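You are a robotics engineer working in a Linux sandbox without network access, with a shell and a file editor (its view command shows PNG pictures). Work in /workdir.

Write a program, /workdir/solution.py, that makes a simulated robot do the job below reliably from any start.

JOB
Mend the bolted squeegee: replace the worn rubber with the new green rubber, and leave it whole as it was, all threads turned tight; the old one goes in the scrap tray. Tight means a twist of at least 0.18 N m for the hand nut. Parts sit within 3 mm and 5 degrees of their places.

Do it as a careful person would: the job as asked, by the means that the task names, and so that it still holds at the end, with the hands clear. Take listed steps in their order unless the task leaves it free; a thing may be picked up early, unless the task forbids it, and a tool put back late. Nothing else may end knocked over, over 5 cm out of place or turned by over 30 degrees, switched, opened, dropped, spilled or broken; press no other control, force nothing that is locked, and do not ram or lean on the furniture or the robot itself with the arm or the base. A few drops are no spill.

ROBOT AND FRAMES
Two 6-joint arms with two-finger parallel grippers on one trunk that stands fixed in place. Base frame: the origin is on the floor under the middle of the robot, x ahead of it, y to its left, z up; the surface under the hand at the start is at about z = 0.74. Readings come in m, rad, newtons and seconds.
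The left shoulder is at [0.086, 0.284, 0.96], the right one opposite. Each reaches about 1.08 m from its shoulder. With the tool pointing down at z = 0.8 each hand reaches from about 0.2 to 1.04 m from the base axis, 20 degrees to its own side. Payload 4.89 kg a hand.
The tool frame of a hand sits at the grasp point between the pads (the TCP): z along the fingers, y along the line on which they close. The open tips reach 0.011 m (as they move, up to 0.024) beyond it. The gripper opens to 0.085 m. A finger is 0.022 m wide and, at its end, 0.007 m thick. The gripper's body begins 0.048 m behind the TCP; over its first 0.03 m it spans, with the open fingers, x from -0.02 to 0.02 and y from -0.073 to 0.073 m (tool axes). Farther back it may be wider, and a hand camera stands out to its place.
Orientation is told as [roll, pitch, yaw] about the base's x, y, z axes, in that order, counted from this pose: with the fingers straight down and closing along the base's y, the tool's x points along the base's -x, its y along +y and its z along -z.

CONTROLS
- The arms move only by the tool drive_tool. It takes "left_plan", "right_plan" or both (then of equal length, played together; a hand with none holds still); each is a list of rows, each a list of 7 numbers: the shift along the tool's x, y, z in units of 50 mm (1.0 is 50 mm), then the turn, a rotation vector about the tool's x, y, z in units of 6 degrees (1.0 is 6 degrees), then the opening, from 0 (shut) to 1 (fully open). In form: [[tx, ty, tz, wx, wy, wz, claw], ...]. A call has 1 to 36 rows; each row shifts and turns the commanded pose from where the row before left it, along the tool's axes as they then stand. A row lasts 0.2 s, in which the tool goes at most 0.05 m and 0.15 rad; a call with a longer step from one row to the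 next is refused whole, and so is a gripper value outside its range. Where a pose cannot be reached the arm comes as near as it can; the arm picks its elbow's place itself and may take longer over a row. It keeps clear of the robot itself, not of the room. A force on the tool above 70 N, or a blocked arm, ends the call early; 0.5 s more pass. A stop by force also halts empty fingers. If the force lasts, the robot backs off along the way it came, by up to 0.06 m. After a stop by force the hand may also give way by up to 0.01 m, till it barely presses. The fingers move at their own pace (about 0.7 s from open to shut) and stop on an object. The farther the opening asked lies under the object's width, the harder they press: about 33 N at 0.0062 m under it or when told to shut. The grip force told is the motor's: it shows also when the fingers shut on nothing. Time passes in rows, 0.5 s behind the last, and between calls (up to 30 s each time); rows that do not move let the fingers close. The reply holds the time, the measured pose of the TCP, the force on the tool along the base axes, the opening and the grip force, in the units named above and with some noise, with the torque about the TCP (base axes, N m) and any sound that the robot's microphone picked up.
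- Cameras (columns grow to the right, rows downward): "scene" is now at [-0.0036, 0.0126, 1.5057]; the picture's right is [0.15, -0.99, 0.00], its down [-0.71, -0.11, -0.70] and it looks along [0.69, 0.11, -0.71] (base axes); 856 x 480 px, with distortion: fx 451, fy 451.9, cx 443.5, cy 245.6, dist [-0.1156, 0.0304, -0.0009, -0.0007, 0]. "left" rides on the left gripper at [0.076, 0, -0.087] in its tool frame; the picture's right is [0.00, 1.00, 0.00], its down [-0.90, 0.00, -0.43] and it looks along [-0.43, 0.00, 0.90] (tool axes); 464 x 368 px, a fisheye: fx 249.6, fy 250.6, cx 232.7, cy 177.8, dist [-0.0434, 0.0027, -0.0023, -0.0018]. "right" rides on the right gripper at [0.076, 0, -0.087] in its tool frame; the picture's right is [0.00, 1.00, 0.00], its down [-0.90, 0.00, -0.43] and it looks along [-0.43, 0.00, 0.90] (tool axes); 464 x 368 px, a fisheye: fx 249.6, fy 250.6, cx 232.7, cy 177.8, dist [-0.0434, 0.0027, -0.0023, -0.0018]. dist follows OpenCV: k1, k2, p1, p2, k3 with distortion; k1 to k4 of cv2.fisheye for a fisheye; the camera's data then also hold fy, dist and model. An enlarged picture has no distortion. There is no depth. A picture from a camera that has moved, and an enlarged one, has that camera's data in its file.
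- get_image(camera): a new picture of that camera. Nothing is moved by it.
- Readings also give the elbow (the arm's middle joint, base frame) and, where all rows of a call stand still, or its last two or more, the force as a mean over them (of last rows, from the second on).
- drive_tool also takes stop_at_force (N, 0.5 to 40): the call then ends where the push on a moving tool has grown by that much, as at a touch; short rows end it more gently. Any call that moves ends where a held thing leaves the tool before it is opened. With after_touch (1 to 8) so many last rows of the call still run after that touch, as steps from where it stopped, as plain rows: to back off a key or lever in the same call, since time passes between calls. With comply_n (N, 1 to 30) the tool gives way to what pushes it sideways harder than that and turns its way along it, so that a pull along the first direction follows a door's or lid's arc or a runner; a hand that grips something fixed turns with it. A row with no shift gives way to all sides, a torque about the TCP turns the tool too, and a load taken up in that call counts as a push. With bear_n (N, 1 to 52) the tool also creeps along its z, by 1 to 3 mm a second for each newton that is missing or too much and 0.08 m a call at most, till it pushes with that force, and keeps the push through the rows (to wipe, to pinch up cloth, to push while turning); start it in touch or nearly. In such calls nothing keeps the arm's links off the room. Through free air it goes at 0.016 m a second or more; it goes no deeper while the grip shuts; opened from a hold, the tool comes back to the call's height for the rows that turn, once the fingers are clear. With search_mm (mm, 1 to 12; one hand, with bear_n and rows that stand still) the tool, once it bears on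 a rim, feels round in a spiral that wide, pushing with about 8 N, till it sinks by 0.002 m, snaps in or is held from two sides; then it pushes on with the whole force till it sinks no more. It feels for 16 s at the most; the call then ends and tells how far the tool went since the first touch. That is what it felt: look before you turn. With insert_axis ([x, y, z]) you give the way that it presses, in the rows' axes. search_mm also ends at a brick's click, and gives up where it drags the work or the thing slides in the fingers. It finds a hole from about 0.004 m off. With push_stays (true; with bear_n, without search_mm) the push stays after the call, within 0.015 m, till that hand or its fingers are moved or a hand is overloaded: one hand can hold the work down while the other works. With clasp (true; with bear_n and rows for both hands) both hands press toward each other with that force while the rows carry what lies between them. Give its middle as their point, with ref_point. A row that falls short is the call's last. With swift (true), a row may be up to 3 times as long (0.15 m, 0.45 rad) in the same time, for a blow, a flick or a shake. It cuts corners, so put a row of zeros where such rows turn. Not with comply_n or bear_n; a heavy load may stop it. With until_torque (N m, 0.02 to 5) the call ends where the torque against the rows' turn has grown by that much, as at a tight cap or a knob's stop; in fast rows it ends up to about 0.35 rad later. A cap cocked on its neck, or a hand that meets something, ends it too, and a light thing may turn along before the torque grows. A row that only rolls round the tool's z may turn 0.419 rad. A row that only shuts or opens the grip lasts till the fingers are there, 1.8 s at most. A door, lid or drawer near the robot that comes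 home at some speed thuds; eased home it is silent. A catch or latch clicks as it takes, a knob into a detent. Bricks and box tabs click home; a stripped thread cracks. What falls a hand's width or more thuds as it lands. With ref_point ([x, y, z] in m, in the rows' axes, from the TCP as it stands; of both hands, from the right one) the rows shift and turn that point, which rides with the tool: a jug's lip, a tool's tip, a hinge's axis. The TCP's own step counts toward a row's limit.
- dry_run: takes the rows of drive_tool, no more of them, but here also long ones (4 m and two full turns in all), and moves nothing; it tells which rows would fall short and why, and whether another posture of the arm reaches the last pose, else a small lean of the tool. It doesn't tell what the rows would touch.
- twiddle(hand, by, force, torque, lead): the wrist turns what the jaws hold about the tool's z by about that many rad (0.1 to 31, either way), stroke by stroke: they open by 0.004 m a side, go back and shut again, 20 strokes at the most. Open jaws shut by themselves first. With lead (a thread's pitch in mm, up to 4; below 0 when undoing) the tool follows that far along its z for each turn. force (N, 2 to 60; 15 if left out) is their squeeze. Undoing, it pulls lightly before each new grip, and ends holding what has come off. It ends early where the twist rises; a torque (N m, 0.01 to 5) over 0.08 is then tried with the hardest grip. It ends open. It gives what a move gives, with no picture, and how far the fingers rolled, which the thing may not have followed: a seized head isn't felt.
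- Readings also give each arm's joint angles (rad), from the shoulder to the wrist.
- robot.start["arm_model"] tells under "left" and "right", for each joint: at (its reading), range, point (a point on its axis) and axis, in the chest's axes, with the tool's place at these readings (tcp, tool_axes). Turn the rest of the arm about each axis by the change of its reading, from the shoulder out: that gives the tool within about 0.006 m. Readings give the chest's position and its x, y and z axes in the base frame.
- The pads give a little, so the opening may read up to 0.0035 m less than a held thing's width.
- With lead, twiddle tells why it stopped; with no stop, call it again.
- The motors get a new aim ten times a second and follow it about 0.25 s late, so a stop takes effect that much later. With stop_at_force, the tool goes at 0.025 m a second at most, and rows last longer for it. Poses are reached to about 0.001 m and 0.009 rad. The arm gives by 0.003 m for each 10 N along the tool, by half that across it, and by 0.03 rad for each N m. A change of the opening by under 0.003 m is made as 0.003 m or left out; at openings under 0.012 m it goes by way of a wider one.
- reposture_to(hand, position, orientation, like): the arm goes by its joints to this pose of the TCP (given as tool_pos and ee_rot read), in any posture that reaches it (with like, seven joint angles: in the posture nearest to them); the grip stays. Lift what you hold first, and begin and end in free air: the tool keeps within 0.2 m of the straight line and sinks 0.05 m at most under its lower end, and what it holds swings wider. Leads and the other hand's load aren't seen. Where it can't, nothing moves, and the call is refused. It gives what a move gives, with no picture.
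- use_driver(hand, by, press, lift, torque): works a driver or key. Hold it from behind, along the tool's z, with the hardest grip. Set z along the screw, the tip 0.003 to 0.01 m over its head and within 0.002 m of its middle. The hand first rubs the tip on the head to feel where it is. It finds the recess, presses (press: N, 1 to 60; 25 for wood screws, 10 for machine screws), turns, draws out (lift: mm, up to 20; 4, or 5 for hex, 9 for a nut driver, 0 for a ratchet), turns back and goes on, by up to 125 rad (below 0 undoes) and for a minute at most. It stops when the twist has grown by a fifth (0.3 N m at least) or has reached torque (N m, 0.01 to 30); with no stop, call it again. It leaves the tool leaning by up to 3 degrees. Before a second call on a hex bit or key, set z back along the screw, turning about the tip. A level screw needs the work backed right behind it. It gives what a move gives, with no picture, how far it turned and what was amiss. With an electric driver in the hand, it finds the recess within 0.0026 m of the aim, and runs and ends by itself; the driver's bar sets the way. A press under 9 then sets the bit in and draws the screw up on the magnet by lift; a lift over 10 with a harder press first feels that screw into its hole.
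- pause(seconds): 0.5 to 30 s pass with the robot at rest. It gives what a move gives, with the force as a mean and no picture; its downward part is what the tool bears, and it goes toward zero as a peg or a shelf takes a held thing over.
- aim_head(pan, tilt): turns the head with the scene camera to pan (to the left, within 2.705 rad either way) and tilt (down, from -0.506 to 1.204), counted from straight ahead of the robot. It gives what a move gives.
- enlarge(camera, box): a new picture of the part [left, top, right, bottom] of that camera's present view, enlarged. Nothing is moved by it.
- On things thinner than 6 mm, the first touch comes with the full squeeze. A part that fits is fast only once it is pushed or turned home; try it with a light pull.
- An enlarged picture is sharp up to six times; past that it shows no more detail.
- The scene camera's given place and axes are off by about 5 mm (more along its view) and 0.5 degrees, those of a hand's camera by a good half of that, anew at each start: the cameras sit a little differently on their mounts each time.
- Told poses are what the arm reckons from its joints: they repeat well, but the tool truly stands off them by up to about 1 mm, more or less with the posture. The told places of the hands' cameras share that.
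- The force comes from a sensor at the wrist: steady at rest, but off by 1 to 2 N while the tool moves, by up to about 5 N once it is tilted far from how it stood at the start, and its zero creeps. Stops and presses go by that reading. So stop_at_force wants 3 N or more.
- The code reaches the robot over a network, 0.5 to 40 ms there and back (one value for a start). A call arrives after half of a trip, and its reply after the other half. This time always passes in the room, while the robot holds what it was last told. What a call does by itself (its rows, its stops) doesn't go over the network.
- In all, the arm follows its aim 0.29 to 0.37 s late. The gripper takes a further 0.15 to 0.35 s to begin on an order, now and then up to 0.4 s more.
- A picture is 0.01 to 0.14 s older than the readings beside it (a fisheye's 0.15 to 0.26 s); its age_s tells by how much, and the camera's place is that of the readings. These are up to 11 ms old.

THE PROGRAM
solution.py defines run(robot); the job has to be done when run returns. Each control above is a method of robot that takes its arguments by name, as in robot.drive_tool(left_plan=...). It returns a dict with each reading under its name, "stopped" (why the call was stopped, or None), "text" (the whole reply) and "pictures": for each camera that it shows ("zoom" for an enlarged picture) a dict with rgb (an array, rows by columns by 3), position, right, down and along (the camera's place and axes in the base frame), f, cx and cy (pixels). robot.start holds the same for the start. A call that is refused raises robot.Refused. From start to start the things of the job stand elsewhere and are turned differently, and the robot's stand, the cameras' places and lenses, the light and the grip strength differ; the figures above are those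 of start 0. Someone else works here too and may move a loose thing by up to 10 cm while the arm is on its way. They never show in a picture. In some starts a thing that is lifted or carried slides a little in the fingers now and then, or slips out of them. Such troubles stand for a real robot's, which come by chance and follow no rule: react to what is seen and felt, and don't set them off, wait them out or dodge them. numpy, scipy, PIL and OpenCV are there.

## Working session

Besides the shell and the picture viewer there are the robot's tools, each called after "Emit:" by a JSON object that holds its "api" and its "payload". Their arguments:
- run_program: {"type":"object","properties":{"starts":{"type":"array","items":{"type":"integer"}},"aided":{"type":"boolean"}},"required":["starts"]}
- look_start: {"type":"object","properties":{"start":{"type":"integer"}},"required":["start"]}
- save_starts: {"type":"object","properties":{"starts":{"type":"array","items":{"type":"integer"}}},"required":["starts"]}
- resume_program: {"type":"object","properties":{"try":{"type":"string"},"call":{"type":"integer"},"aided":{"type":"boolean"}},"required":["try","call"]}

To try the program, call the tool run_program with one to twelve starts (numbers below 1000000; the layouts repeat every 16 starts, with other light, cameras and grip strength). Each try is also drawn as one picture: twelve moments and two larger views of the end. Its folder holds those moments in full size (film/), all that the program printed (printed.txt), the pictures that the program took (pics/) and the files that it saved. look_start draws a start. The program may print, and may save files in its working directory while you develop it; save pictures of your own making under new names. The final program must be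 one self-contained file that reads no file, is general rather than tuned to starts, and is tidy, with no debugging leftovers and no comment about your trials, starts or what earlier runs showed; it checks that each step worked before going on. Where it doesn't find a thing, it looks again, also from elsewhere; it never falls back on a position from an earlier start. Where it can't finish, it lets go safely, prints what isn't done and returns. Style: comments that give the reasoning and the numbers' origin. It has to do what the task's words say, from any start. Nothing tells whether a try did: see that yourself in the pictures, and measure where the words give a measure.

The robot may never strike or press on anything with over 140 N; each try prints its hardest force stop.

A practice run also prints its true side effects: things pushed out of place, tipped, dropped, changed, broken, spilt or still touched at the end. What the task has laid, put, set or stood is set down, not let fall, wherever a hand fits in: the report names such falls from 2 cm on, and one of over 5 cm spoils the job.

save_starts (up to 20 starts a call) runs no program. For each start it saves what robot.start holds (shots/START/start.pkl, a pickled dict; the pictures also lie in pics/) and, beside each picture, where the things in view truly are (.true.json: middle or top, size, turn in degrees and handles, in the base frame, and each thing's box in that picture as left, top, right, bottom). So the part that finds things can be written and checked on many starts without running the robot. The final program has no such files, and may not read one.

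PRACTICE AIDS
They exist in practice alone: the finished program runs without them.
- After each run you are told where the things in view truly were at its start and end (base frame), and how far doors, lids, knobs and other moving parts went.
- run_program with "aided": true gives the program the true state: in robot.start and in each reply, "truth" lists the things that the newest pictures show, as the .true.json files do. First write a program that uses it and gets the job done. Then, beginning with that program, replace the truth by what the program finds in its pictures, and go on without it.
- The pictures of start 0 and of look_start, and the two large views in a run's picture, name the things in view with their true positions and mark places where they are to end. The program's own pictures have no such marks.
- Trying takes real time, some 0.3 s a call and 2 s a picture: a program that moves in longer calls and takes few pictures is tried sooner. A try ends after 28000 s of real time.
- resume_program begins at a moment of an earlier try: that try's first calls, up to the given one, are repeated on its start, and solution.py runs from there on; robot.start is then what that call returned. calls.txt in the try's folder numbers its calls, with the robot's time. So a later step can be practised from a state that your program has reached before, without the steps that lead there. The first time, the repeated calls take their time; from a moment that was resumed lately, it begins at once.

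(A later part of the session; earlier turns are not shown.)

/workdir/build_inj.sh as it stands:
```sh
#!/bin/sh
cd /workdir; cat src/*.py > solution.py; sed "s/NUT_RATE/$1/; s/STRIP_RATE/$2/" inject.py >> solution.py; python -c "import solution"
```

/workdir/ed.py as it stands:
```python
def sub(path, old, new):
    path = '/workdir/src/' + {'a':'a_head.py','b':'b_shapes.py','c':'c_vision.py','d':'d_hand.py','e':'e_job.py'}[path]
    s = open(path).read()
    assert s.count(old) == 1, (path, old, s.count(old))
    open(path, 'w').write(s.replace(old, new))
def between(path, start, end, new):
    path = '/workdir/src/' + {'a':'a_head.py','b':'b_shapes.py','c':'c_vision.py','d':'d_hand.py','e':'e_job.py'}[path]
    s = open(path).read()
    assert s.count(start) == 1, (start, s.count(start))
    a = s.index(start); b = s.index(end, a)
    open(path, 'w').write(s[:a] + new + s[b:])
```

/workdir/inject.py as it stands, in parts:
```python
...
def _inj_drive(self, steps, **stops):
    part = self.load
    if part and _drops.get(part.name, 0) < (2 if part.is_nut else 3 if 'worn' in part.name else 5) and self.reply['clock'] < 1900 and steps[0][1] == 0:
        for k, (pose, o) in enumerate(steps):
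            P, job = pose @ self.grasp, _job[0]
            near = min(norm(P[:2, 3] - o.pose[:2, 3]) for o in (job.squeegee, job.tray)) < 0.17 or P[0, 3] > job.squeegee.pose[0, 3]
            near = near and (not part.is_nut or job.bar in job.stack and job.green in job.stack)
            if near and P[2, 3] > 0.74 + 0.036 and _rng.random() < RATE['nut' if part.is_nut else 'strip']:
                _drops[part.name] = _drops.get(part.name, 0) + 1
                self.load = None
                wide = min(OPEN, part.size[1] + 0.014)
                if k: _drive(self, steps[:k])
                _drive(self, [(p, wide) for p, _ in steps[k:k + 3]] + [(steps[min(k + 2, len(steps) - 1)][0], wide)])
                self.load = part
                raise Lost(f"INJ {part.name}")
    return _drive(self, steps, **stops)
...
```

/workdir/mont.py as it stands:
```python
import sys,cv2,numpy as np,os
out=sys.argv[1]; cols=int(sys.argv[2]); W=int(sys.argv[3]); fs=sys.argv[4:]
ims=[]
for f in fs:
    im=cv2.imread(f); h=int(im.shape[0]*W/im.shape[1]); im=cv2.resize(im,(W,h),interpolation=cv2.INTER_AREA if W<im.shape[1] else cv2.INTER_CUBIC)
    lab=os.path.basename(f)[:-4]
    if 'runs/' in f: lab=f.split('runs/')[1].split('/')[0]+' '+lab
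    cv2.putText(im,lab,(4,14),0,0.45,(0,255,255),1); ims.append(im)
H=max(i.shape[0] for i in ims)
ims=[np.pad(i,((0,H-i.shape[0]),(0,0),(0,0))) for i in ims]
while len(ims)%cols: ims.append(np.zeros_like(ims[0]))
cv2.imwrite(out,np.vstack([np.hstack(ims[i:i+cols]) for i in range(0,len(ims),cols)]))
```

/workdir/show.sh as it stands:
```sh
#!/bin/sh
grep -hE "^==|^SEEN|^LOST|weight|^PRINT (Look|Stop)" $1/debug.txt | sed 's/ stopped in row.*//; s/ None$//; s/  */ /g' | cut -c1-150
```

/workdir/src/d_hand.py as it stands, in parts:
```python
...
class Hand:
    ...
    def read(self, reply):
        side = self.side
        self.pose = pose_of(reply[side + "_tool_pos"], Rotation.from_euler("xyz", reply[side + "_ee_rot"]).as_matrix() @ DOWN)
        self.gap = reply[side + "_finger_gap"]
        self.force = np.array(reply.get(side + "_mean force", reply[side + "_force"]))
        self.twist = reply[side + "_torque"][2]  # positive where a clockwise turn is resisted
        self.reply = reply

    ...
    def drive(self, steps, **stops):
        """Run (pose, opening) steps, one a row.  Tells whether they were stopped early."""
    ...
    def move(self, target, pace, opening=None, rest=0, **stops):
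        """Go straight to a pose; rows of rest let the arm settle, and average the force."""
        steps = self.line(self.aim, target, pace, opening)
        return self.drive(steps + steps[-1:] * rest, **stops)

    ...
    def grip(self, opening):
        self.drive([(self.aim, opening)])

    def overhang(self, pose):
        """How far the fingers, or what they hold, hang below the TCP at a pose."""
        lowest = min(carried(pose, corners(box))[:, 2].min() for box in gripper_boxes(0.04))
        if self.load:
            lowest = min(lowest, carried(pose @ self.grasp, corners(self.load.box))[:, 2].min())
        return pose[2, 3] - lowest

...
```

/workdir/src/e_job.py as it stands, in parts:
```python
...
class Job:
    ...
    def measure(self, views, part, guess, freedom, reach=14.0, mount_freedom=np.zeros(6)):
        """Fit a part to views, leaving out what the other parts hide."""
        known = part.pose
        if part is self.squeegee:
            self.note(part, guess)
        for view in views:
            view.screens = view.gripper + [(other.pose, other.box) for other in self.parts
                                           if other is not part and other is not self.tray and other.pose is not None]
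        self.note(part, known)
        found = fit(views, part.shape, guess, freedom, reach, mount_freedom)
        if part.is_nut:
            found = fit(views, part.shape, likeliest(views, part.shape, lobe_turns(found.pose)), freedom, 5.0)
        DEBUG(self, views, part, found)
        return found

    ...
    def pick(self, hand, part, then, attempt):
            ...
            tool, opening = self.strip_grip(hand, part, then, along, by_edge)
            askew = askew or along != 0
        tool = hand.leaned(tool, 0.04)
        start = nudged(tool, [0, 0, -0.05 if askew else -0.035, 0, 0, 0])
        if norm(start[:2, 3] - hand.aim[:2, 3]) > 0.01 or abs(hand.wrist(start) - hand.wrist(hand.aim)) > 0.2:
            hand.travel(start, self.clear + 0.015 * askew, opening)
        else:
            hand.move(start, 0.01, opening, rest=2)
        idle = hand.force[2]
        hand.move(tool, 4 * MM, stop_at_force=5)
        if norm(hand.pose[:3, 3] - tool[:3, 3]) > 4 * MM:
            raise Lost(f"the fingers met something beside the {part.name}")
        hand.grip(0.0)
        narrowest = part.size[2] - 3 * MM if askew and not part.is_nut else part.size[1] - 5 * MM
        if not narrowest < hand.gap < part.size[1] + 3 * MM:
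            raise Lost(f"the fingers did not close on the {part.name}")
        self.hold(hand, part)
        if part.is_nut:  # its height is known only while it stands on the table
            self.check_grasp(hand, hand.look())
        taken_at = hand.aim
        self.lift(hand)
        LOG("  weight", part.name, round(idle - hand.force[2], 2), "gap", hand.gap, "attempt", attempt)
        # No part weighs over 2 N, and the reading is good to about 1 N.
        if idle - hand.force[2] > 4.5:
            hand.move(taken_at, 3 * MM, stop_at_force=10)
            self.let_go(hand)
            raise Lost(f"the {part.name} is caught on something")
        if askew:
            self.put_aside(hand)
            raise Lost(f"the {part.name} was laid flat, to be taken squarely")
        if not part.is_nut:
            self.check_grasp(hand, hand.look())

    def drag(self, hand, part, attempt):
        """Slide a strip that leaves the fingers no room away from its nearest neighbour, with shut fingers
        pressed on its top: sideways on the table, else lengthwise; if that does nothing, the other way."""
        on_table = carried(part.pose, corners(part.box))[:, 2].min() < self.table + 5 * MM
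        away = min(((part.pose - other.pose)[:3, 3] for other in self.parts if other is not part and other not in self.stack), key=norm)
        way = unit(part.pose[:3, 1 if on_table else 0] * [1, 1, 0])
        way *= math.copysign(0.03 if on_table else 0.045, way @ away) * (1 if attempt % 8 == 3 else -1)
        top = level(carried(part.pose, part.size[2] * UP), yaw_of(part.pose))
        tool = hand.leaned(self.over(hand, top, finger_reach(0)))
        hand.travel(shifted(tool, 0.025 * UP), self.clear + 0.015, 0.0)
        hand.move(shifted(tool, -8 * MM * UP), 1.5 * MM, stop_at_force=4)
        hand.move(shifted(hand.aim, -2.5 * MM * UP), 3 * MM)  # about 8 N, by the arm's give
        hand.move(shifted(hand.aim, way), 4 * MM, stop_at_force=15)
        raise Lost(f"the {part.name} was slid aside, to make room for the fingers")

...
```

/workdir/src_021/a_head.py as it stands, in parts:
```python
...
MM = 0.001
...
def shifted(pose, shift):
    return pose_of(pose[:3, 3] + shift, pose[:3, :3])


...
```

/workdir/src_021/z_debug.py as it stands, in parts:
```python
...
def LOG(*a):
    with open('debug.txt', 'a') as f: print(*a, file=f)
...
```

```bash
cd /workdir && grep -h -A3 "Stop!" runs/027_start{5,7,14}/debug.txt | grep -v "  fit" | cut -c1-190; grep -B3 "Stop! 833" runs/027_start7/debug.txt | cut -c1-170; grep "squeegee n" runs/027_start7/debug.txt | awk '{print $1,$7,$8,$9,$11}' | tail -22 | tr '\n' ';'; echo;  grep "SEEN clamp" runs/027_start1/debug.txt | head -12 | cut -c1-100; python mont.py tmp/m.png 2 900 runs/027_start5/fit189.jpg runs/027_start7/fit117.jpg runs/027_start7/fit130.jpg runs/027_start7/fit066.jpg runs/027_start1/$(grep "SEEN clamp" runs/027_start1/debug.txt | sed -n 4p | awk '{printf "fit%03d.jpg",$NF}') runs/027_start7/fit170.jpg
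```

```text
PRINT Stop! 1045.5 stopped in row 1 (left hand): the force on the tool passed its limit at 70 N (the readings are from after the 
PRINT Once more: the fingers did not close on the green rubber.
LOST the fingers did not close on the green rubber 1045.5 [0.78 0.45 0.78] stopped in row 1 (left hand): the force on the tool passed i
--
PRINT Stop! 1194.2 stopped in row 15 (left hand): the held thing left the tool; the commanded pose is now the measured one
PRINT Once more: the clamp bar slipped out of the fingers.
LOST the clamp bar slipped out of the fingers 1194.2 [0.49 0.55 0.81] stopped in row 15 (left hand): the held thing left the tool;
--
PRINT Stop! 833.8 stopped in row 1 (left hand): the force on the tool passed its limit at 70 N (the readings are from after the 
PRINT Once more: INJ green rubber.
LOST INJ green rubber 838.0 [0.86 0.18 0.82] 
--
PRINT Stop! 447.4 stopped in row 2 (left hand): the held thing left the tool; the commanded pose is now the measured one
PRINT Once more: INJ clamp bar.
LOST INJ clamp bar 448.9 [0.8  0.27 0.81] 
  fit116 green rubber n2 share 1.00  [838.34 182.17 758.31] yaw -97.19 tilt 47.7
  fit117 green rubber n2 share 0.15  [850.54 278.42 759.14] yaw -97.26 tilt 47.5
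SEEN green rubber rel [-128.   -9.   18.] 8 pitch 0 roll 48 | off [-0.4 -1.5 -0. ] true tilt 48 fit 117
PRINT Stop! 833.8 stopped in row 1 (left hand): the force on the tool passed its limit at 70 N (the readings are from after the 
fit14 56.77 740.32] yaw tilt;fit15 56.96 740.32] yaw tilt;fit16 56.86 740.32] yaw tilt;fit17 56.7 740.32] yaw tilt;fit18 56.51 740.32] yaw tilt;fit19 56.5 740.32] yaw tilt;fit20 56.17 740.32] yaw tilt;fit21 56.66 740.32] yaw tilt;fit22 56.5 740.32] yaw tilt;fit23 56.67 740.32] yaw tilt;fit24 56.78 740.32] yaw tilt;fit25 57.02 740.32] yaw tilt;fit26 57.4 740.32] yaw tilt;fit27 57.14 740.32] yaw tilt;fit36 56.34 740.32] yaw tilt;fit165 [813.41 55.11 740.32] -104.87;fit166 44.43 740.32] yaw tilt;fit167 [879.3 103.11 740.32] -109.73;fit168 44.3 740.32] yaw tilt;fit171 44.7 740.32] yaw tilt;fit175 44.66 740.32] yaw tilt;fit178 44.72 740.32] yaw tilt;
SEEN clamp bar rel [ 0. -0. 15.] 1 pitch 0 roll 0 | off [-1.1  0.4  0.3] true tilt 0 fit 28
SEEN clamp bar rel [ 0.  0. 15.] 0 pitch 0 roll 0 | off [-0.6  0.5  0.4] true tilt 0 fit 29
SEEN clamp bar rel [-35. -56.   0.] -2 pitch 0 roll 0 | off [-0.7  1.4 -0. ] true tilt 0 fit 41
SEEN clamp bar rel [-35. -56.   0.] -2 pitch 0 roll 0 | off [-0.7  1.5 -0. ] true tilt 0 fit 43
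SEEN clamp bar rel [-35. -56.   0.] -2 pitch 0 roll 0 | off [-0.8  1.3 -0. ] true tilt 0 fit 45
SEEN clamp bar rel [-35. -56.   0.] -2 pitch 0 roll 0 | off [-0.6  1.5 -0. ] true tilt 0 fit 47
SEEN clamp bar rel [-35. -34.   0.] -3 pitch 0 roll 0 | off [-0.2  1.1 -0. ] true tilt 0 fit 58
SEEN clamp bar rel [-34. -34.   0.] -3 pitch 0 roll 0 | off [-0.8  1.1 -0. ] true tilt 0 fit 60
SEEN clamp bar rel [-34. -34.   0.] -3 pitch 0 roll 0 | off [-0.7  1.1 -0. ] true tilt 0 fit 62
SEEN clamp bar rel [-35. -34.   0.] -3 pitch 0 roll 0 | off [-0.8  1.  -0. ] true tilt 0 fit 64
SEEN clamp bar rel [-36. -63.   0.] -5 pitch 0 roll 0 | off [-0.7  1.5 -0. ] true tilt 0 fit 75
SEEN clamp bar rel [-35. -61.   0.] -4 pitch 0 roll 0 | off [-0.4  1.5 -0. ] true tilt 0 fit 86
```

View /workdir/tmp/m.png

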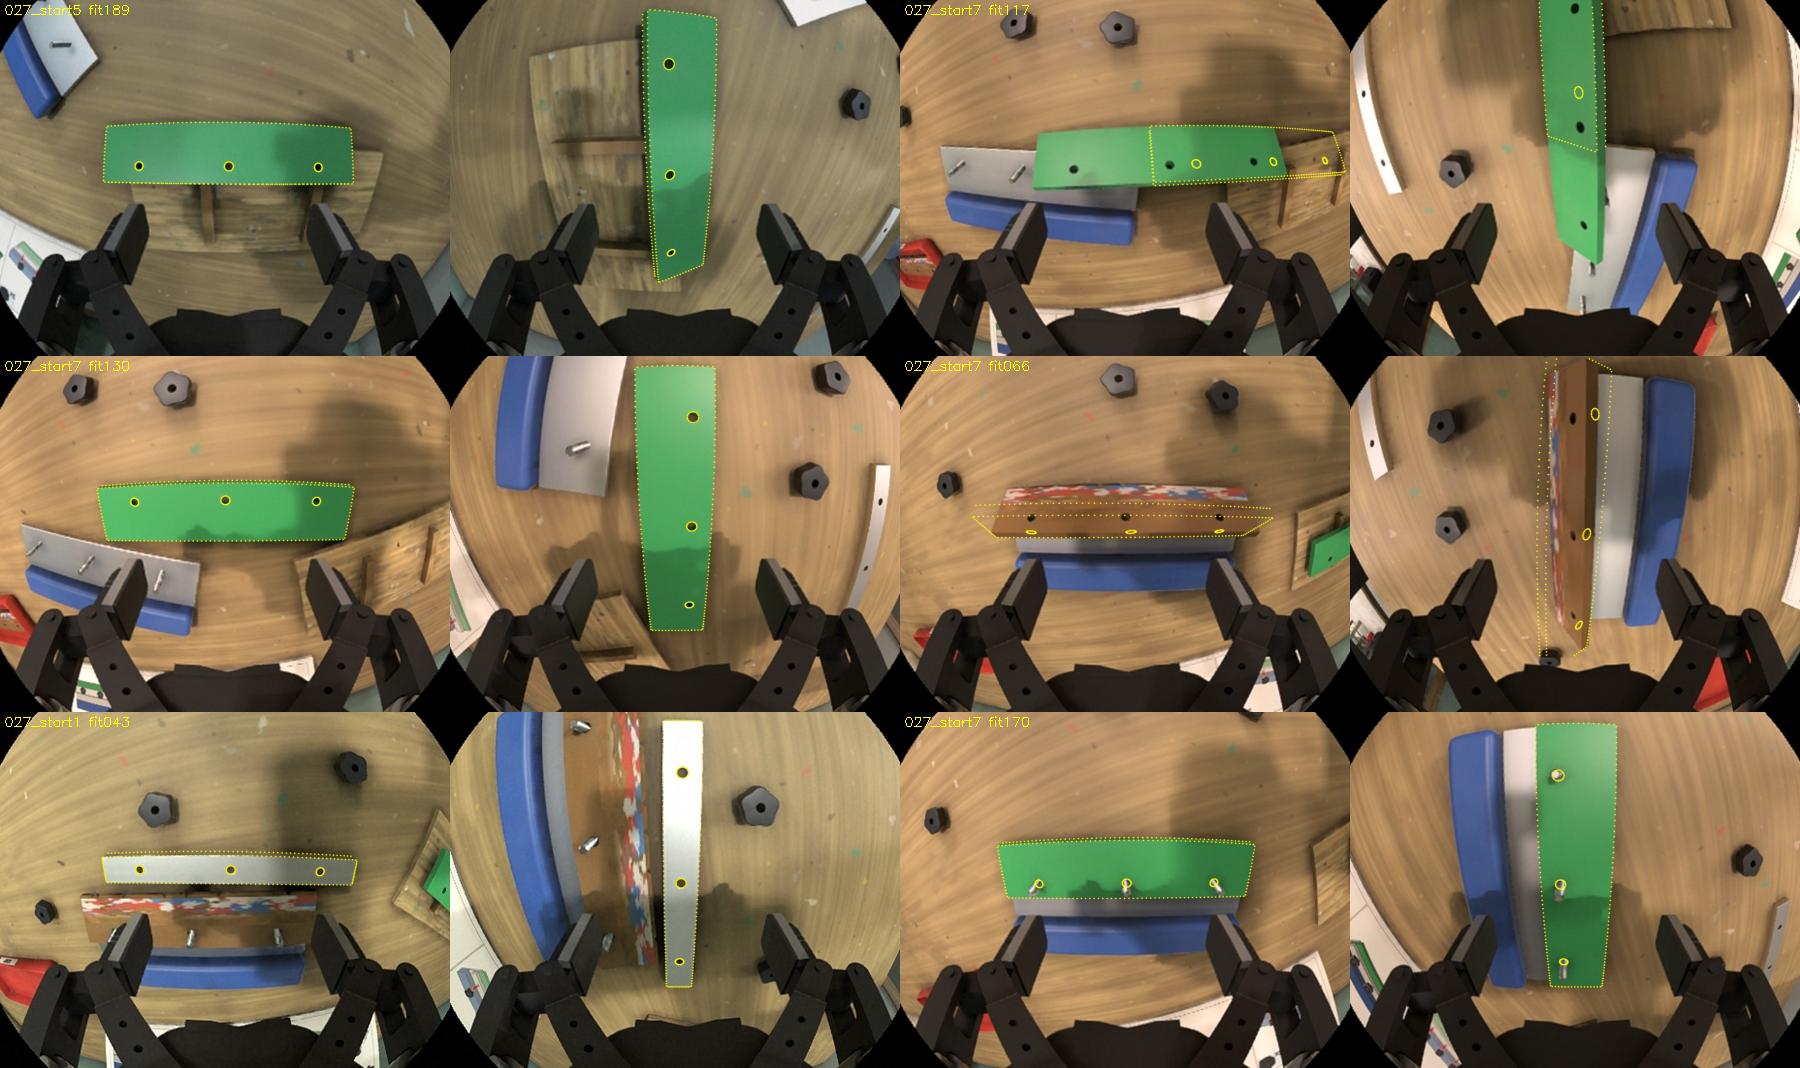

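```bash
cd /workdir && python - <<'E'
from ed import *
sub('d','''    def overhang(self, pose):''','''    def close_gently(self, idle):
        """Shut 4 mm at a time until something is held.  Tilted fingers dive as they close, so the
        hand gives way to any push over 6 N, by about as much as the arm is bent (0.2 mm for each N)."""
        while self.opening > 0 and self.gap < self.opening + 3 * MM:
            push = self.force - idle
            eased = shifted(self.aim, push * 0.2 * MM * (norm(push) > 6))
            self.drive([(eased, self.opening), (eased, max(0.0, self.opening - 4 * MM))])
            LOG("  close", round(self.opening * 1000), round(self.gap * 1000, 1), self.force - idle)

    def overhang(self, pose):''')
sub('e','''        idle = hand.force[2]
        hand.move(tool, 4 * MM, stop_at_force=5)''','''        idle = hand.force
        hand.move(tool, 4 * MM, stop_at_force=5)''')
sub('e','''        hand.grip(0.0)
        narrowest''','''        if askew:
            hand.close_gently(idle)
        hand.grip(0.0)
        narrowest''')
sub('e','round(idle - hand.force[2], 2), "gap"','round(idle[2] - hand.force[2], 2), "gap"')
sub('e','''        if idle - hand.force[2] > 4.5:''','''        if idle[2] - hand.force[2] > 4.5:''')
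sub('e','''for other in self.parts if other is not part and other not in self.stack), key=norm)''','''for other in self.parts
                    if not (other is part or other.is_nut or other in self.stack)), key=norm)''')
s=open('inject.py').read()
s=s.replace("if near and P[2, 3]","if near and abs(self.grasp[2, 2]) > 0.9 and P[2, 3]")
open('inject.py','w').write(s)
E
./build_inj.sh 0 0.1
```

```text
(no output)
```

Emit:
{"api": "run_program", "payload": {"starts": [0,2,5,7,8,11,12,15], "aided": true}}

```text
start 0: the program ran to its end; ended at 1238 s after 693 calls; force stops 0; side effects: none; picture: runs/028_start0/film.png
truly, at the start (base frame, m): squeegee handle middle [0.73, 0.096, 0.758], turned -135.0 degrees; green rubber middle [0.863, 0.429, 0.765], turned -108.0 degrees; clamp bar middle [0.71, 0.116, 0.76], turned -135.0 degrees; hand nut middle [0.762, 0.169, 0.773], turned -135.0 degrees; hand nut middle [0.71, 0.116, 0.773], turned -135.0 degrees; hand nut middle [0.657, 0.063, 0.773], turned -135.0 degrees; worn rubber middle [0.702, 0.124, 0.751], turned -135.0 degrees; scrap tray top [0.841, -0.184, 0.744], turned -84.0 degrees; scrap tray middle [0.841, -0.184, 0.755], turned -84.0 degrees; folded teal t-shirt middle [0.655, -0.579, 0.792], turned -90.0 degrees; folded teal t-shirt middle [0.662, -0.573, 0.771], turned -89.0 degrees; folded teal t-shirt middle [0.654, -0.581, 0.75], turned -91.0 degrees; spares board middle [0.863, 0.429, 0.75], turned -108.0 degrees
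truly, at the end (base frame, m): squeegee handle middle [0.733, 0.091, 0.758], turned -134.0 degrees; green rubber middle [0.705, 0.118, 0.751], turned -134.0 degrees; clamp bar middle [0.712, 0.11, 0.76], turned -134.0 degrees; hand nut middle [0.497, 0.286, 0.748], turned -155.0 degrees; hand nut middle [0.598, 0.184, 0.748], turned 50.0 degrees; hand nut middle [0.49, -0.029, 0.753], turned 120.0 degrees; worn rubber middle [0.841, -0.186, 0.748], turned -84.0 degrees; scrap tray top [0.841, -0.184, 0.744], turned -84.0 degrees; folded teal t-shirt middle [0.655, -0.579, 0.792], turned -90.0 degrees; folded teal t-shirt middle [0.662, -0.573, 0.771], turned -89.0 degrees; folded teal t-shirt middle [0.654, -0.581, 0.75], turned -91.0 degrees; scrap tray middle [0.841, -0.184, 0.755], turned -84.0 degrees; spares board middle [0.863, 0.429, 0.75], turned -109.0 degrees; squeegee leaflet middle [1.084, 0.142, 0.873], turned -92.0 degrees
The squeegee is mended.

start 2: the program ran to its end; ended at 766 s after 433 calls; force stops 0; side effects: none; picture: runs/028_start2/film.png
truly, at the start (base frame, m): squeegee handle middle [0.828, 0.097, 0.758], turned -140.0 degrees; green rubber middle [0.984, 0.442, 0.765], turned -103.0 degrees; clamp bar middle [0.809, 0.119, 0.76], turned -140.0 degrees; hand nut middle [0.867, 0.167, 0.773], turned -140.0 degrees; hand nut middle [0.809, 0.119, 0.773], turned -140.0 degrees; hand nut middle [0.752, 0.07, 0.773], turned -140.0 degrees; worn rubber middle [0.802, 0.127, 0.751], turned -140.0 degrees; scrap tray top [0.912, -0.209, 0.744], turned -93.0 degrees; scrap tray middle [0.912, -0.209, 0.755], turned -93.0 degrees
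truly, at the end (base frame, m): squeegee handle middle [0.838, 0.085, 0.758], turned -142.0 degrees; green rubber middle [0.984, 0.442, 0.765], turned -103.0 degrees; clamp bar middle [0.651, 0.4, 0.745], turned -90.0 degrees; hand nut middle [0.767, 0.269, 0.748], turned 34.0 degrees; hand nut middle [0.703, 0.186, 0.748], turned 26.0 degrees; hand nut middle [0.65, 0.009, 0.748], turned 26.0 degrees; worn rubber middle [0.799, -0.255, 0.744], turned -94.0 degrees; scrap tray top [0.89, -0.21, 0.748], turned -98.0 degrees; folded teal t-shirt middle [0.755, -0.629, 0.792], turned -90.0 degrees; folded teal t-shirt middle [0.762, -0.623, 0.771], turned -89.0 degrees; folded teal t-shirt middle [0.754, -0.631, 0.75], turned -91.0 degrees
Stopped: cannot make out the scrap tray.
Not done: put the worn rubber in the scrap tray; put on the green rubber; put on the clamp bar.

start 5: the program ran to its end; ended at 1000 s after 551 calls; force stops 0; side effects: none; picture: runs/028_start5/film.png
truly, at the start (base frame, m): squeegee handle middle [0.697, 0.201, 0.758], turned -136.0 degrees; green rubber middle [0.834, 0.498, 0.765], turned -76.0 degrees; clamp bar middle [0.677, 0.222, 0.76], turned -136.0 degrees; hand nut middle [0.731, 0.274, 0.773], turned -136.0 degrees; hand nut middle [0.677, 0.222, 0.773], turned -136.0 degrees; hand nut middle [0.623, 0.17, 0.773], turned -136.0 degrees; worn rubber middle [0.669, 0.23, 0.751], turned -136.0 degrees; scrap tray top [0.835, -0.116, 0.744], turned -88.0 degrees; scrap tray middle [0.835, -0.116, 0.755], turned -88.0 degrees
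truly, at the end (base frame, m): squeegee handle middle [0.697, 0.199, 0.758], turned -136.0 degrees; green rubber middle [0.67, 0.228, 0.751], turned -136.0 degrees; clamp bar middle [0.612, 0.427, 0.745], turned -98.0 degrees; hand nut middle [0.65, 0.359, 0.748], turned 30.0 degrees; hand nut middle [0.58, 0.289, 0.748], turned 28.0 degrees; hand nut middle [0.539, 0.09, 0.748], turned 28.0 degrees; worn rubber middle [0.836, -0.118, 0.748], turned -88.0 degrees; scrap tray top [0.835, -0.116, 0.744], turned -88.0 degrees; folded teal t-shirt middle [0.655, -0.529, 0.792], turned -90.0 degrees; folded teal t-shirt middle [0.662, -0.523, 0.771], turned -89.0 degrees; folded teal t-shirt middle [0.654, -0.531, 0.75], turned -91.0 degrees; spares board middle [0.835, 0.498, 0.75], turned -76.0 degrees
Stopped: row 1 steps farther than a row can; nothing moved.
Not done: put on the clamp bar.

start 7: the program ran to its end; ended at 931 s after 522 calls; force stops 0; side effects: none; picture: runs/028_start7/film.png
truly, at the start (base frame, m): squeegee handle middle [0.837, 0.044, 0.758], turned -109.0 degrees; green rubber middle [0.908, 0.365, 0.765], turned -87.0 degrees; clamp bar middle [0.81, 0.053, 0.76], turned -109.0 degrees; hand nut middle [0.834, 0.124, 0.773], turned -109.0 degrees; hand nut middle [0.81, 0.053, 0.773], turned -109.0 degrees; hand nut middle [0.786, -0.018, 0.773], turned -109.0 degrees; worn rubber middle [0.8, 0.057, 0.751], turned -109.0 degrees; scrap tray top [0.982, -0.309, 0.744], turned -83.0 degrees; scrap tray middle [0.982, -0.309, 0.755], turned -83.0 degrees; folded teal t-shirt middle [0.755, -0.679, 0.792], turned -90.0 degrees
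truly, at the end (base frame, m): squeegee handle middle [0.838, 0.046, 0.758], turned -106.0 degrees; green rubber middle [0.8, 0.056, 0.751], turned 74.0 degrees; clamp bar middle [0.81, 0.054, 0.76], turned -105.0 degrees; hand nut middle [0.73, 0.16, 0.748], turned 55.0 degrees; hand nut middle [0.701, 0.078, 0.748], turned 54.0 degrees; hand nut middle [0.729, -0.11, 0.748], turned 60.0 degrees; worn rubber middle [0.984, -0.306, 0.748], turned -83.0 degrees; scrap tray top [0.982, -0.309, 0.744], turned -83.0 degrees; spares board middle [0.909, 0.365, 0.75], turned -87.0 degrees; squeegee leaflet middle [1.166, 0.063, 0.873], turned -88.0 degrees; folded teal t-shirt middle [0.755, -0.679, 0.792], turned -90.0 degrees; folded teal t-shirt middle [0.762, -0.673, 0.771], turned -89.0 degrees; folded teal t-shirt middle [0.754, -0.681, 0.75], turned -91.0 degrees; scrap tray middle [0.982, -0.309, 0.755], turned -83.0 degrees
The squeegee is mended.

start 8: the program ran to its end; ended at 977 s after 552 calls; force stops 0; side effects: none; picture: runs/028_start8/film.png
truly, at the start (base frame, m): squeegee handle middle [0.901, 0.208, 0.758], turned -64.0 degrees; green rubber middle [0.983, 0.509, 0.765], turned -106.0 degrees; clamp bar middle [0.876, 0.195, 0.76], turned -64.0 degrees; hand nut middle [0.842, 0.263, 0.773], turned -64.0 degrees; hand nut middle [0.876, 0.195, 0.773], turned -64.0 degrees; hand nut middle [0.909, 0.128, 0.773], turned -64.0 degrees; worn rubber middle [0.866, 0.191, 0.751], turned -64.0 degrees; scrap tray top [0.995, -0.092, 0.744], turned -105.0 degrees
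truly, at the end (base frame, m): squeegee handle middle [0.906, 0.213, 0.758], turned -63.0 degrees; green rubber middle [0.871, 0.194, 0.751], turned -63.0 degrees; clamp bar middle [0.88, 0.2, 0.76], turned -62.0 degrees; hand nut middle [0.81, 0.37, 0.748], turned 100.0 degrees; hand nut middle [0.77, 0.15, 0.748], turned 99.0 degrees; hand nut middle [0.81, 0.07, 0.748], turned 101.0 degrees; worn rubber middle [1.007, -0.099, 0.748], turned -105.0 degrees; scrap tray top [0.995, -0.092, 0.744], turned -105.0 degrees; scrap tray middle [0.995, -0.092, 0.755], turned -105.0 degrees; spares board middle [0.987, 0.508, 0.75], turned -107.0 degrees; squeegee leaflet middle [1.232, 0.14, 0.873], turned -88.0 degrees; folded teal t-shirt middle [0.805, -0.529, 0.792], turned -90.0 degrees; folded teal t-shirt middle [0.812, -0.523, 0.771], turned -89.0 degrees; folded teal t-shirt middle [0.804, -0.531, 0.75], turned -91.0 degrees
The squeegee is mended.

start 11: the program ran to its end; ended at 1229 s after 690 calls; force stops 0; side effects: none; picture: runs/028_start11/film.png
truly, at the start (base frame, m): squeegee handle middle [0.801, 0.08, 0.758], turned -108.0 degrees; green rubber middle [0.947, 0.401, 0.765], turned -73.0 degrees; clamp bar middle [0.774, 0.089, 0.76], turned -108.0 degrees; hand nut middle [0.797, 0.16, 0.773], turned -108.0 degrees; hand nut middle [0.774, 0.089, 0.773], turned -108.0 degrees; hand nut middle [0.75, 0.018, 0.773], turned -108.0 degrees; worn rubber middle [0.763, 0.092, 0.751], turned -108.0 degrees; scrap tray top [0.91, -0.24, 0.744], turned -73.0 degrees
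truly, at the end (base frame, m): squeegee handle middle [0.822, 0.079, 0.758], turned -103.0 degrees; green rubber middle [0.783, 0.087, 0.751], turned -103.0 degrees; clamp bar middle [0.795, 0.085, 0.76], turned -103.0 degrees; hand nut middle [0.8, 0.271, 0.748], turned 55.0 degrees; hand nut middle [0.693, 0.13, 0.748], turned 58.0 degrees; hand nut middle [0.715, -0.1, 0.748], turned 48.0 degrees; worn rubber middle [0.912, -0.242, 0.748], turned -74.0 degrees; scrap tray top [0.91, -0.24, 0.744], turned -73.0 degrees; folded teal t-shirt middle [0.755, -0.679, 0.792], turned -90.0 degrees; squeegee leaflet middle [1.146, 0.008, 0.873], turned -83.0 degrees; scrap tray middle [0.91, -0.24, 0.755], turned -73.0 degrees; folded teal t-shirt middle [0.762, -0.673, 0.771], turned -89.0 degrees; spares board middle [0.947, 0.401, 0.75], turned -73.0 degrees; folded teal t-shirt middle [0.754, -0.681, 0.75], turned -91.0 degrees
The squeegee is mended.

start 12: the program ran to its end; ended at 1201 s after 665 calls; force stops 0; side effects: none; picture: runs/028_start12/film.png
truly, at the start (base frame, m): squeegee handle middle [0.842, 0.129, 0.758], turned -38.0 degrees; green rubber middle [0.891, 0.414, 0.765], turned -103.0 degrees; clamp bar middle [0.825, 0.106, 0.76], turned -38.0 degrees; hand nut middle [0.765, 0.152, 0.773], turned -38.0 degrees; hand nut middle [0.825, 0.106, 0.773], turned -38.0 degrees; hand nut middle [0.884, 0.06, 0.773], turned -38.0 degrees; worn rubber middle [0.818, 0.097, 0.751], turned -38.0 degrees; scrap tray top [0.9, -0.208, 0.744], turned -96.0 degrees; scrap tray middle [0.9, -0.208, 0.755], turned -96.0 degrees; spares board middle [0.891, 0.414, 0.75], turned -103.0 degrees
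truly, at the end (base frame, m): squeegee handle middle [0.84, 0.127, 0.758], turned -38.0 degrees; green rubber middle [0.817, 0.096, 0.751], turned -38.0 degrees; clamp bar middle [0.799, 0.15, 0.758], turned -36.0 degrees; hand nut middle [0.687, 0.03, 0.748], turned 140.0 degrees; hand nut middle [0.79, -0.01, 0.748], turned 124.0 degrees; hand nut middle [0.778, -0.077, 0.748], turned 127.0 degrees; worn rubber middle [0.901, -0.209, 0.748], turned -96.0 degrees; scrap tray top [0.901, -0.208, 0.744], turned -96.0 degrees; folded teal t-shirt middle [0.655, -0.629, 0.792], turned -90.0 degrees; folded teal t-shirt middle [0.662, -0.623, 0.771], turned -89.0 degrees; folded teal t-shirt middle [0.654, -0.631, 0.75], turned -91.0 degrees
Stopped: the left hand cannot reach [ 1.02 -0.01  0.84].
Not done: put on the clamp bar.

start 15: the program ran to its end; ended at 1283 s after 742 calls; force stops 0; side effects: none; picture: runs/028_start15/film.png
truly, at the start (base frame, m): squeegee handle middle [0.815, 0.215, 0.758], turned -137.0 degrees; green rubber middle [0.848, 0.57, 0.765], turned -112.0 degrees; clamp bar middle [0.796, 0.236, 0.76], turned -137.0 degrees; hand nut middle [0.851, 0.287, 0.773], turned -137.0 degrees; hand nut middle [0.796, 0.236, 0.773], turned -137.0 degrees; hand nut middle [0.741, 0.184, 0.773], turned -137.0 degrees; worn rubber middle [0.788, 0.244, 0.751], turned -137.0 degrees; scrap tray top [0.9, -0.121, 0.744], turned -92.0 degrees; spares board middle [0.848, 0.57, 0.75], turned -112.0 degrees; scrap tray middle [0.9, -0.121, 0.755], turned -92.0 degrees
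truly, at the end (base frame, m): squeegee handle middle [0.818, 0.209, 0.758], turned -136.0 degrees; green rubber middle [0.791, 0.237, 0.751], turned -136.0 degrees; clamp bar middle [0.798, 0.229, 0.76], turned -136.0 degrees; hand nut middle [0.77, 0.37, 0.748], turned 30.0 degrees; hand nut middle [0.7, 0.3, 0.748], turned 29.0 degrees; hand nut middle [0.64, 0.12, 0.748], turned 27.0 degrees; worn rubber middle [0.903, -0.124, 0.748], turned -92.0 degrees; scrap tray top [0.9, -0.121, 0.744], turned -92.0 degrees; folded teal t-shirt middle [0.655, -0.529, 0.792], turned -90.0 degrees; folded teal t-shirt middle [0.662, -0.523, 0.771], turned -89.0 degrees; squeegee leaflet middle [1.078, 0.205, 0.873], turned -90.0 degrees; folded teal t-shirt middle [0.654, -0.531, 0.75], turned -91.0 degrees; spares board middle [0.848, 0.57, 0.75], turned -112.0 degrees; scrap tray middle [0.9, -0.121, 0.755], turned -92.0 degrees
The squeegee is mended.
```

```bash
cd /workdir; for s in 2 5 12; do echo "#### $s"; grep -vE "  fit|^PRINT (Once|Not)" runs/028_start$s/debug.txt | tail -22 | sed 's/ rubber//; s/the fingers //; s/| off.*true/t/; s/  */ /g' | cut -c1-130; done
```

```text
#### 2
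 close 43 46.0 [ 2.38 -0.08 5.64]
 close 39 41.6 [0.44 0.89 5.61]
 close 35 37.2 [-0.07 0.52 6.48]
 close 31 33.1 [0.44 0.19 5.61]
 close 27 29.6 [0.42 0.2 6.23]
 close 23 24.8 [-0.26 0.39 4.71]
 close 19 20.8 [0.53 0.41 4.55]
 close 15 17.2 [1.66 0.19 4.46]
 close 11 12.7 [0.97 0.32 4.5 ]
 close 7 8.8 [1.38 0.21 4.39]
 close 3 2.9 [0.16 0.49 4.93]
 close 0 2.9 [-1.2 0.39 4.79]
LOST did not close on the worn 649.6 [ 0.82 -0.29 0.77] 
SEEN worn rel [243. 271. 0.] 48 pitch 0 roll 0 t tilt 0 fit 102
PRINT Looking for the scrap tray.
PRINT Looking for the scrap tray.
PRINT Looking for the scrap tray.
PRINT Looking for the scrap tray.
PRINT Looking for the scrap tray.
PRINT Looking for the scrap tray.
PRINT Looking for the scrap tray.
PRINT Stopped: cannot make out the scrap tray.
#### 5
LOST INJ green 832.4 [0.76 0.38 0.81] 
SEEN green rel [-156. -66. 8.] 25 pitch 0 roll 0 t tilt 1 fit 132
LOST INJ green 859.2 [0.74 0.38 0.81] 
SEEN green rel [-156. -66. 8.] 25 pitch -1 roll 13 t tilt 13 fit 142
 close 58 58.0 [0.06 0.37 0.01]
 close 54 54.0 [0.03 0.4 0.08]
 close 50 50.0 [-0.62 0.86 0.08]
 close 46 48.7 [-0.23 0.75 0.18]
 close 42 48.1 [0.14 0.49 0.15]
 weight green 0.06 gap 0.0477 attempt 0
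LOST the green was laid flat, to be taken squarely 909.5 [0.7 0.55 0.79] 
SEEN green rel [-246. -220. 0.] 46 pitch 0 roll 0 t tilt 0 fit 144
 weight green 1.1 gap 0.0477 attempt 0
 sunk 0 7.1 [-0.38 0.04] 0.05 [ 0.3 0.3 -1. ] False
 seated 29.263010797848654 [-0.1 0.2 0.8] True
SEEN green rel [ 0. -11. 6.] 0 pitch 0 roll 0 t tilt 0 fit 148
 off seat 0.6740838232527572
== put on the clamp bar 963.6
SEEN clamp bar rel [ -88. -274. 0.] 46 pitch 0 roll 0 t tilt 0 fit 151
 weight clamp bar 2.23 gap 0.0239 attempt 0
PRINT Stop! 985.7 stopped in row 6 (left hand): the held thing left the tool; the commanded pose is now the measured one
PRINT Stopped: row 1 steps farther than a row can; nothing moved.
#### 12
 close 50 50.3 [ 0.11 -0.11 0.07]
 close 46 48.3 [ 0.06 -0.07 0.21]
 close 42 47.6 [-0.09 0.04 0.34]
 weight green 0.8 gap 0.0476 attempt 0
LOST the green was laid flat, to be taken squarely 1010.9 [0.6 0.07 0.8 ] 
SEEN green rel [-154. -169. 0.] -52 pitch 0 roll 0 t tilt 0 fit 154
 weight green 0.86 gap 0.0476 attempt 0
 sunk 0 6.7 [ 0.68 -0.23] -0.1 [-0.1 0.1 -1.8] False
 seated 29.11367066264159 [-1. 0.2 1.2] True
SEEN green rel [ 1. -11. 6.] 0 pitch 0 roll 0 t tilt 0 fit 160
 off seat 1.3833024621287124
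== put on the clamp bar 1065.2
SEEN clamp bar rel [-257. 109. 0.] -52 pitch 0 roll 0 t tilt 0 fit 163
 weight clamp bar 1.91 gap 0.0241 attempt 0
LOST INJ clamp bar 1088.7 [0.82 0.11 0.81] 
PRINT Looking for the clamp bar.
PRINT Looking for the clamp bar.
PRINT Looking for the clamp bar.
PRINT Looking for the clamp bar.
PRINT Looking for the clamp bar.
SEEN clamp bar rel [222. 34. 0.] -52 pitch 0 roll 0 t tilt 33 fit 214
PRINT Stopped: the left hand cannot reach [ 1.02 -0.01 0.84].
```

```bash
cd /workdir && ./show.sh runs/028_start2 | sed -n '/worn rubber in/,$p' | grep -v Looking | cut -c1-130; grep -n "SEEN\|LOST\|  close" runs/028_start2/debug.txt | tail -32 | head -22 | cut -c1-120; grep -A11 "LOST INJ clamp bar 1088" runs/028_start12/debug.txt | cut -c1-130; ls runs/028_start2/fit* | tail -1; python mont.py tmp/m.png 2 900 $(grep "SEEN worn" runs/028_start2/debug.txt | tail -3 | awk '{printf "runs/028_start2/fit%03d.jpg ",$NF}') runs/028_start2/fit103.jpg runs/028_start12/fit165.jpg runs/028_start12/fit168.jpg
```

```text
== put the worn rubber in the scrap tray 405.9
 weight worn rubber 1.7 gap 0.048 attempt 0
LOST INJ worn rubber 425.3 [0.79 0.06 0.81] 
SEEN worn rubber rel [19. 1. 35.] 4 pitch 0 roll 0 | off [-0.8 0.6 0.3] true tilt 0 fit 55
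 weight worn rubber 1.23 gap 0.048 attempt 0
SEEN worn rubber rel [274. 151. 0.] 52 pitch 0 roll 0 | off [ 0.9 0.6 -0.5] true tilt 0 fit 60
 weight worn rubber 1.16 gap 0.048 attempt 0
LOST INJ worn rubber 535.6 [ 0.76 -0.22 0.81] 
SEEN worn rubber rel [265. 176. 0.] 53 pitch 0 roll 0 | off [ 0.1 0.1 -0.5] true tilt 0 fit 74
 weight worn rubber 1.38 gap 0.048 attempt 0
LOST INJ worn rubber 576.6 [ 0.82 -0.26 0.81] 
SEEN worn rubber rel [222. 291. 0.] 49 pitch 0 roll 0 | off [ 0. 0.5 -0.5] true tilt 0 fit 87
LOST the fingers did not close on the worn rubber 604.8 [ 0.83 -0.26 0.77] 
SEEN worn rubber rel [223. 289. 0.] 48 pitch 0 roll 0 | off [ 0.3 0.1 -0.5] true tilt 0 fit 90
LOST the fingers did not close on the worn rubber 649.6 [ 0.82 -0.29 0.77] 
SEEN worn rubber rel [243. 271. 0.] 48 pitch 0 roll 0 | off [ 0.9 -0.1 -0.5] true tilt 0 fit 102
PRINT Stopped: cannot make out the scrap tray.
66:LOST INJ clamp bar 367.3 [0.77 0.19 0.81] 
78:SEEN clamp bar rel [-11. -93.   0.] 5 pitch 0 roll 0 | off [ 0.1 -0.4 -0.5] true tilt 180 fit 40
87:LOST INJ worn rubber 425.3 [0.79 0.06 0.81] 
99:SEEN worn rubber rel [19.  1. 35.] 4 pitch 0 roll 0 | off [-0.8  0.6  0.3] true tilt 0 fit 55
107:SEEN worn rubber rel [274. 151.   0.] 52 pitch 0 roll 0 | off [ 0.9  0.6 -0.5] true tilt 0 fit 60
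111:LOST INJ worn rubber 535.6 [ 0.76 -0.22  0.81] 
125:SEEN worn rubber rel [265. 176.   0.] 53 pitch 0 roll 0 | off [ 0.1  0.1 -0.5] true tilt 0 fit 74
130:LOST INJ worn rubber 576.6 [ 0.82 -0.26  0.81] 
142:SEEN worn rubber rel [222. 291.   0.] 49 pitch 0 roll 0 | off [ 0.   0.5 -0.5] true tilt 0 fit 87
146:LOST the fingers did not close on the worn rubber 604.8 [ 0.83 -0.26  0.77] 
149:SEEN worn rubber rel [223. 289.   0.] 48 pitch 0 roll 0 | off [ 0.3  0.1 -0.5] true tilt 0 fit 90
152:  close 55 55.3 [0.44 0.38 0.35]
153:  close 51 52.4 [0.58 0.26 0.64]
154:  close 47 48.4 [1.27 0.15 3.5 ]
155:  close 43 46.0 [ 2.38 -0.08  5.64]
156:  close 39 41.6 [0.44 0.89 5.61]
157:  close 35 37.2 [-0.07  0.52  6.48]
158:  close 31 33.1 [0.44 0.19 5.61]
159:  close 27 29.6 [0.42 0.2  6.23]
160:  close 23 24.8 [-0.26  0.39  4.71]
161:  close 19 20.8 [0.53 0.41 4.55]
162:  close 15 17.2 [1.66 0.19 4.46]
LOST INJ clamp bar 1088.7 [0.82 0.11 0.81] 
  fit165 clamp bar n2 share 0.31  [833.74 124.81 748.37] yaw -35.22 tilt 6.1
  fit166 clamp bar n2 share 0.00 NOEND [823.21 105.6  740.12] yaw -38.32 tilt 0.0
  fit167 clamp bar n2 share 0.56 NOEND [839.53 126.72 737.81] yaw -37.89 tilt 2.0
  fit168 clamp bar n2 share 0.31  [780.12 171.87 735.54] yaw -34.07 tilt 15.6
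  fit169 clamp bar n2 share 0.31  [833.74 124.81 748.37] yaw -35.22 tilt 6.1
  fit170 clamp bar n2 share 0.42 NOEND [838.26 125.83 738.44] yaw -36.69 tilt 15.4
  fit171 clamp bar n2 share 0.21  [773.47 168.81 745.06] yaw -37.40 tilt 28.0
  fit172 clamp bar n2 share 0.20  [849.74 104.31 756.34] yaw -24.24 tilt 25.4
  fit173 clamp bar n2 share 0.55  [840.51 125.85 733.97] yaw -36.63 tilt 10.5
  fit174 clamp bar n2 share 0.00 NOEND [943.12 162.28 768.13] yaw -86.84 tilt 3.8
PRINT Looking for the clamp bar.
runs/028_start2/fit126.jpg
```

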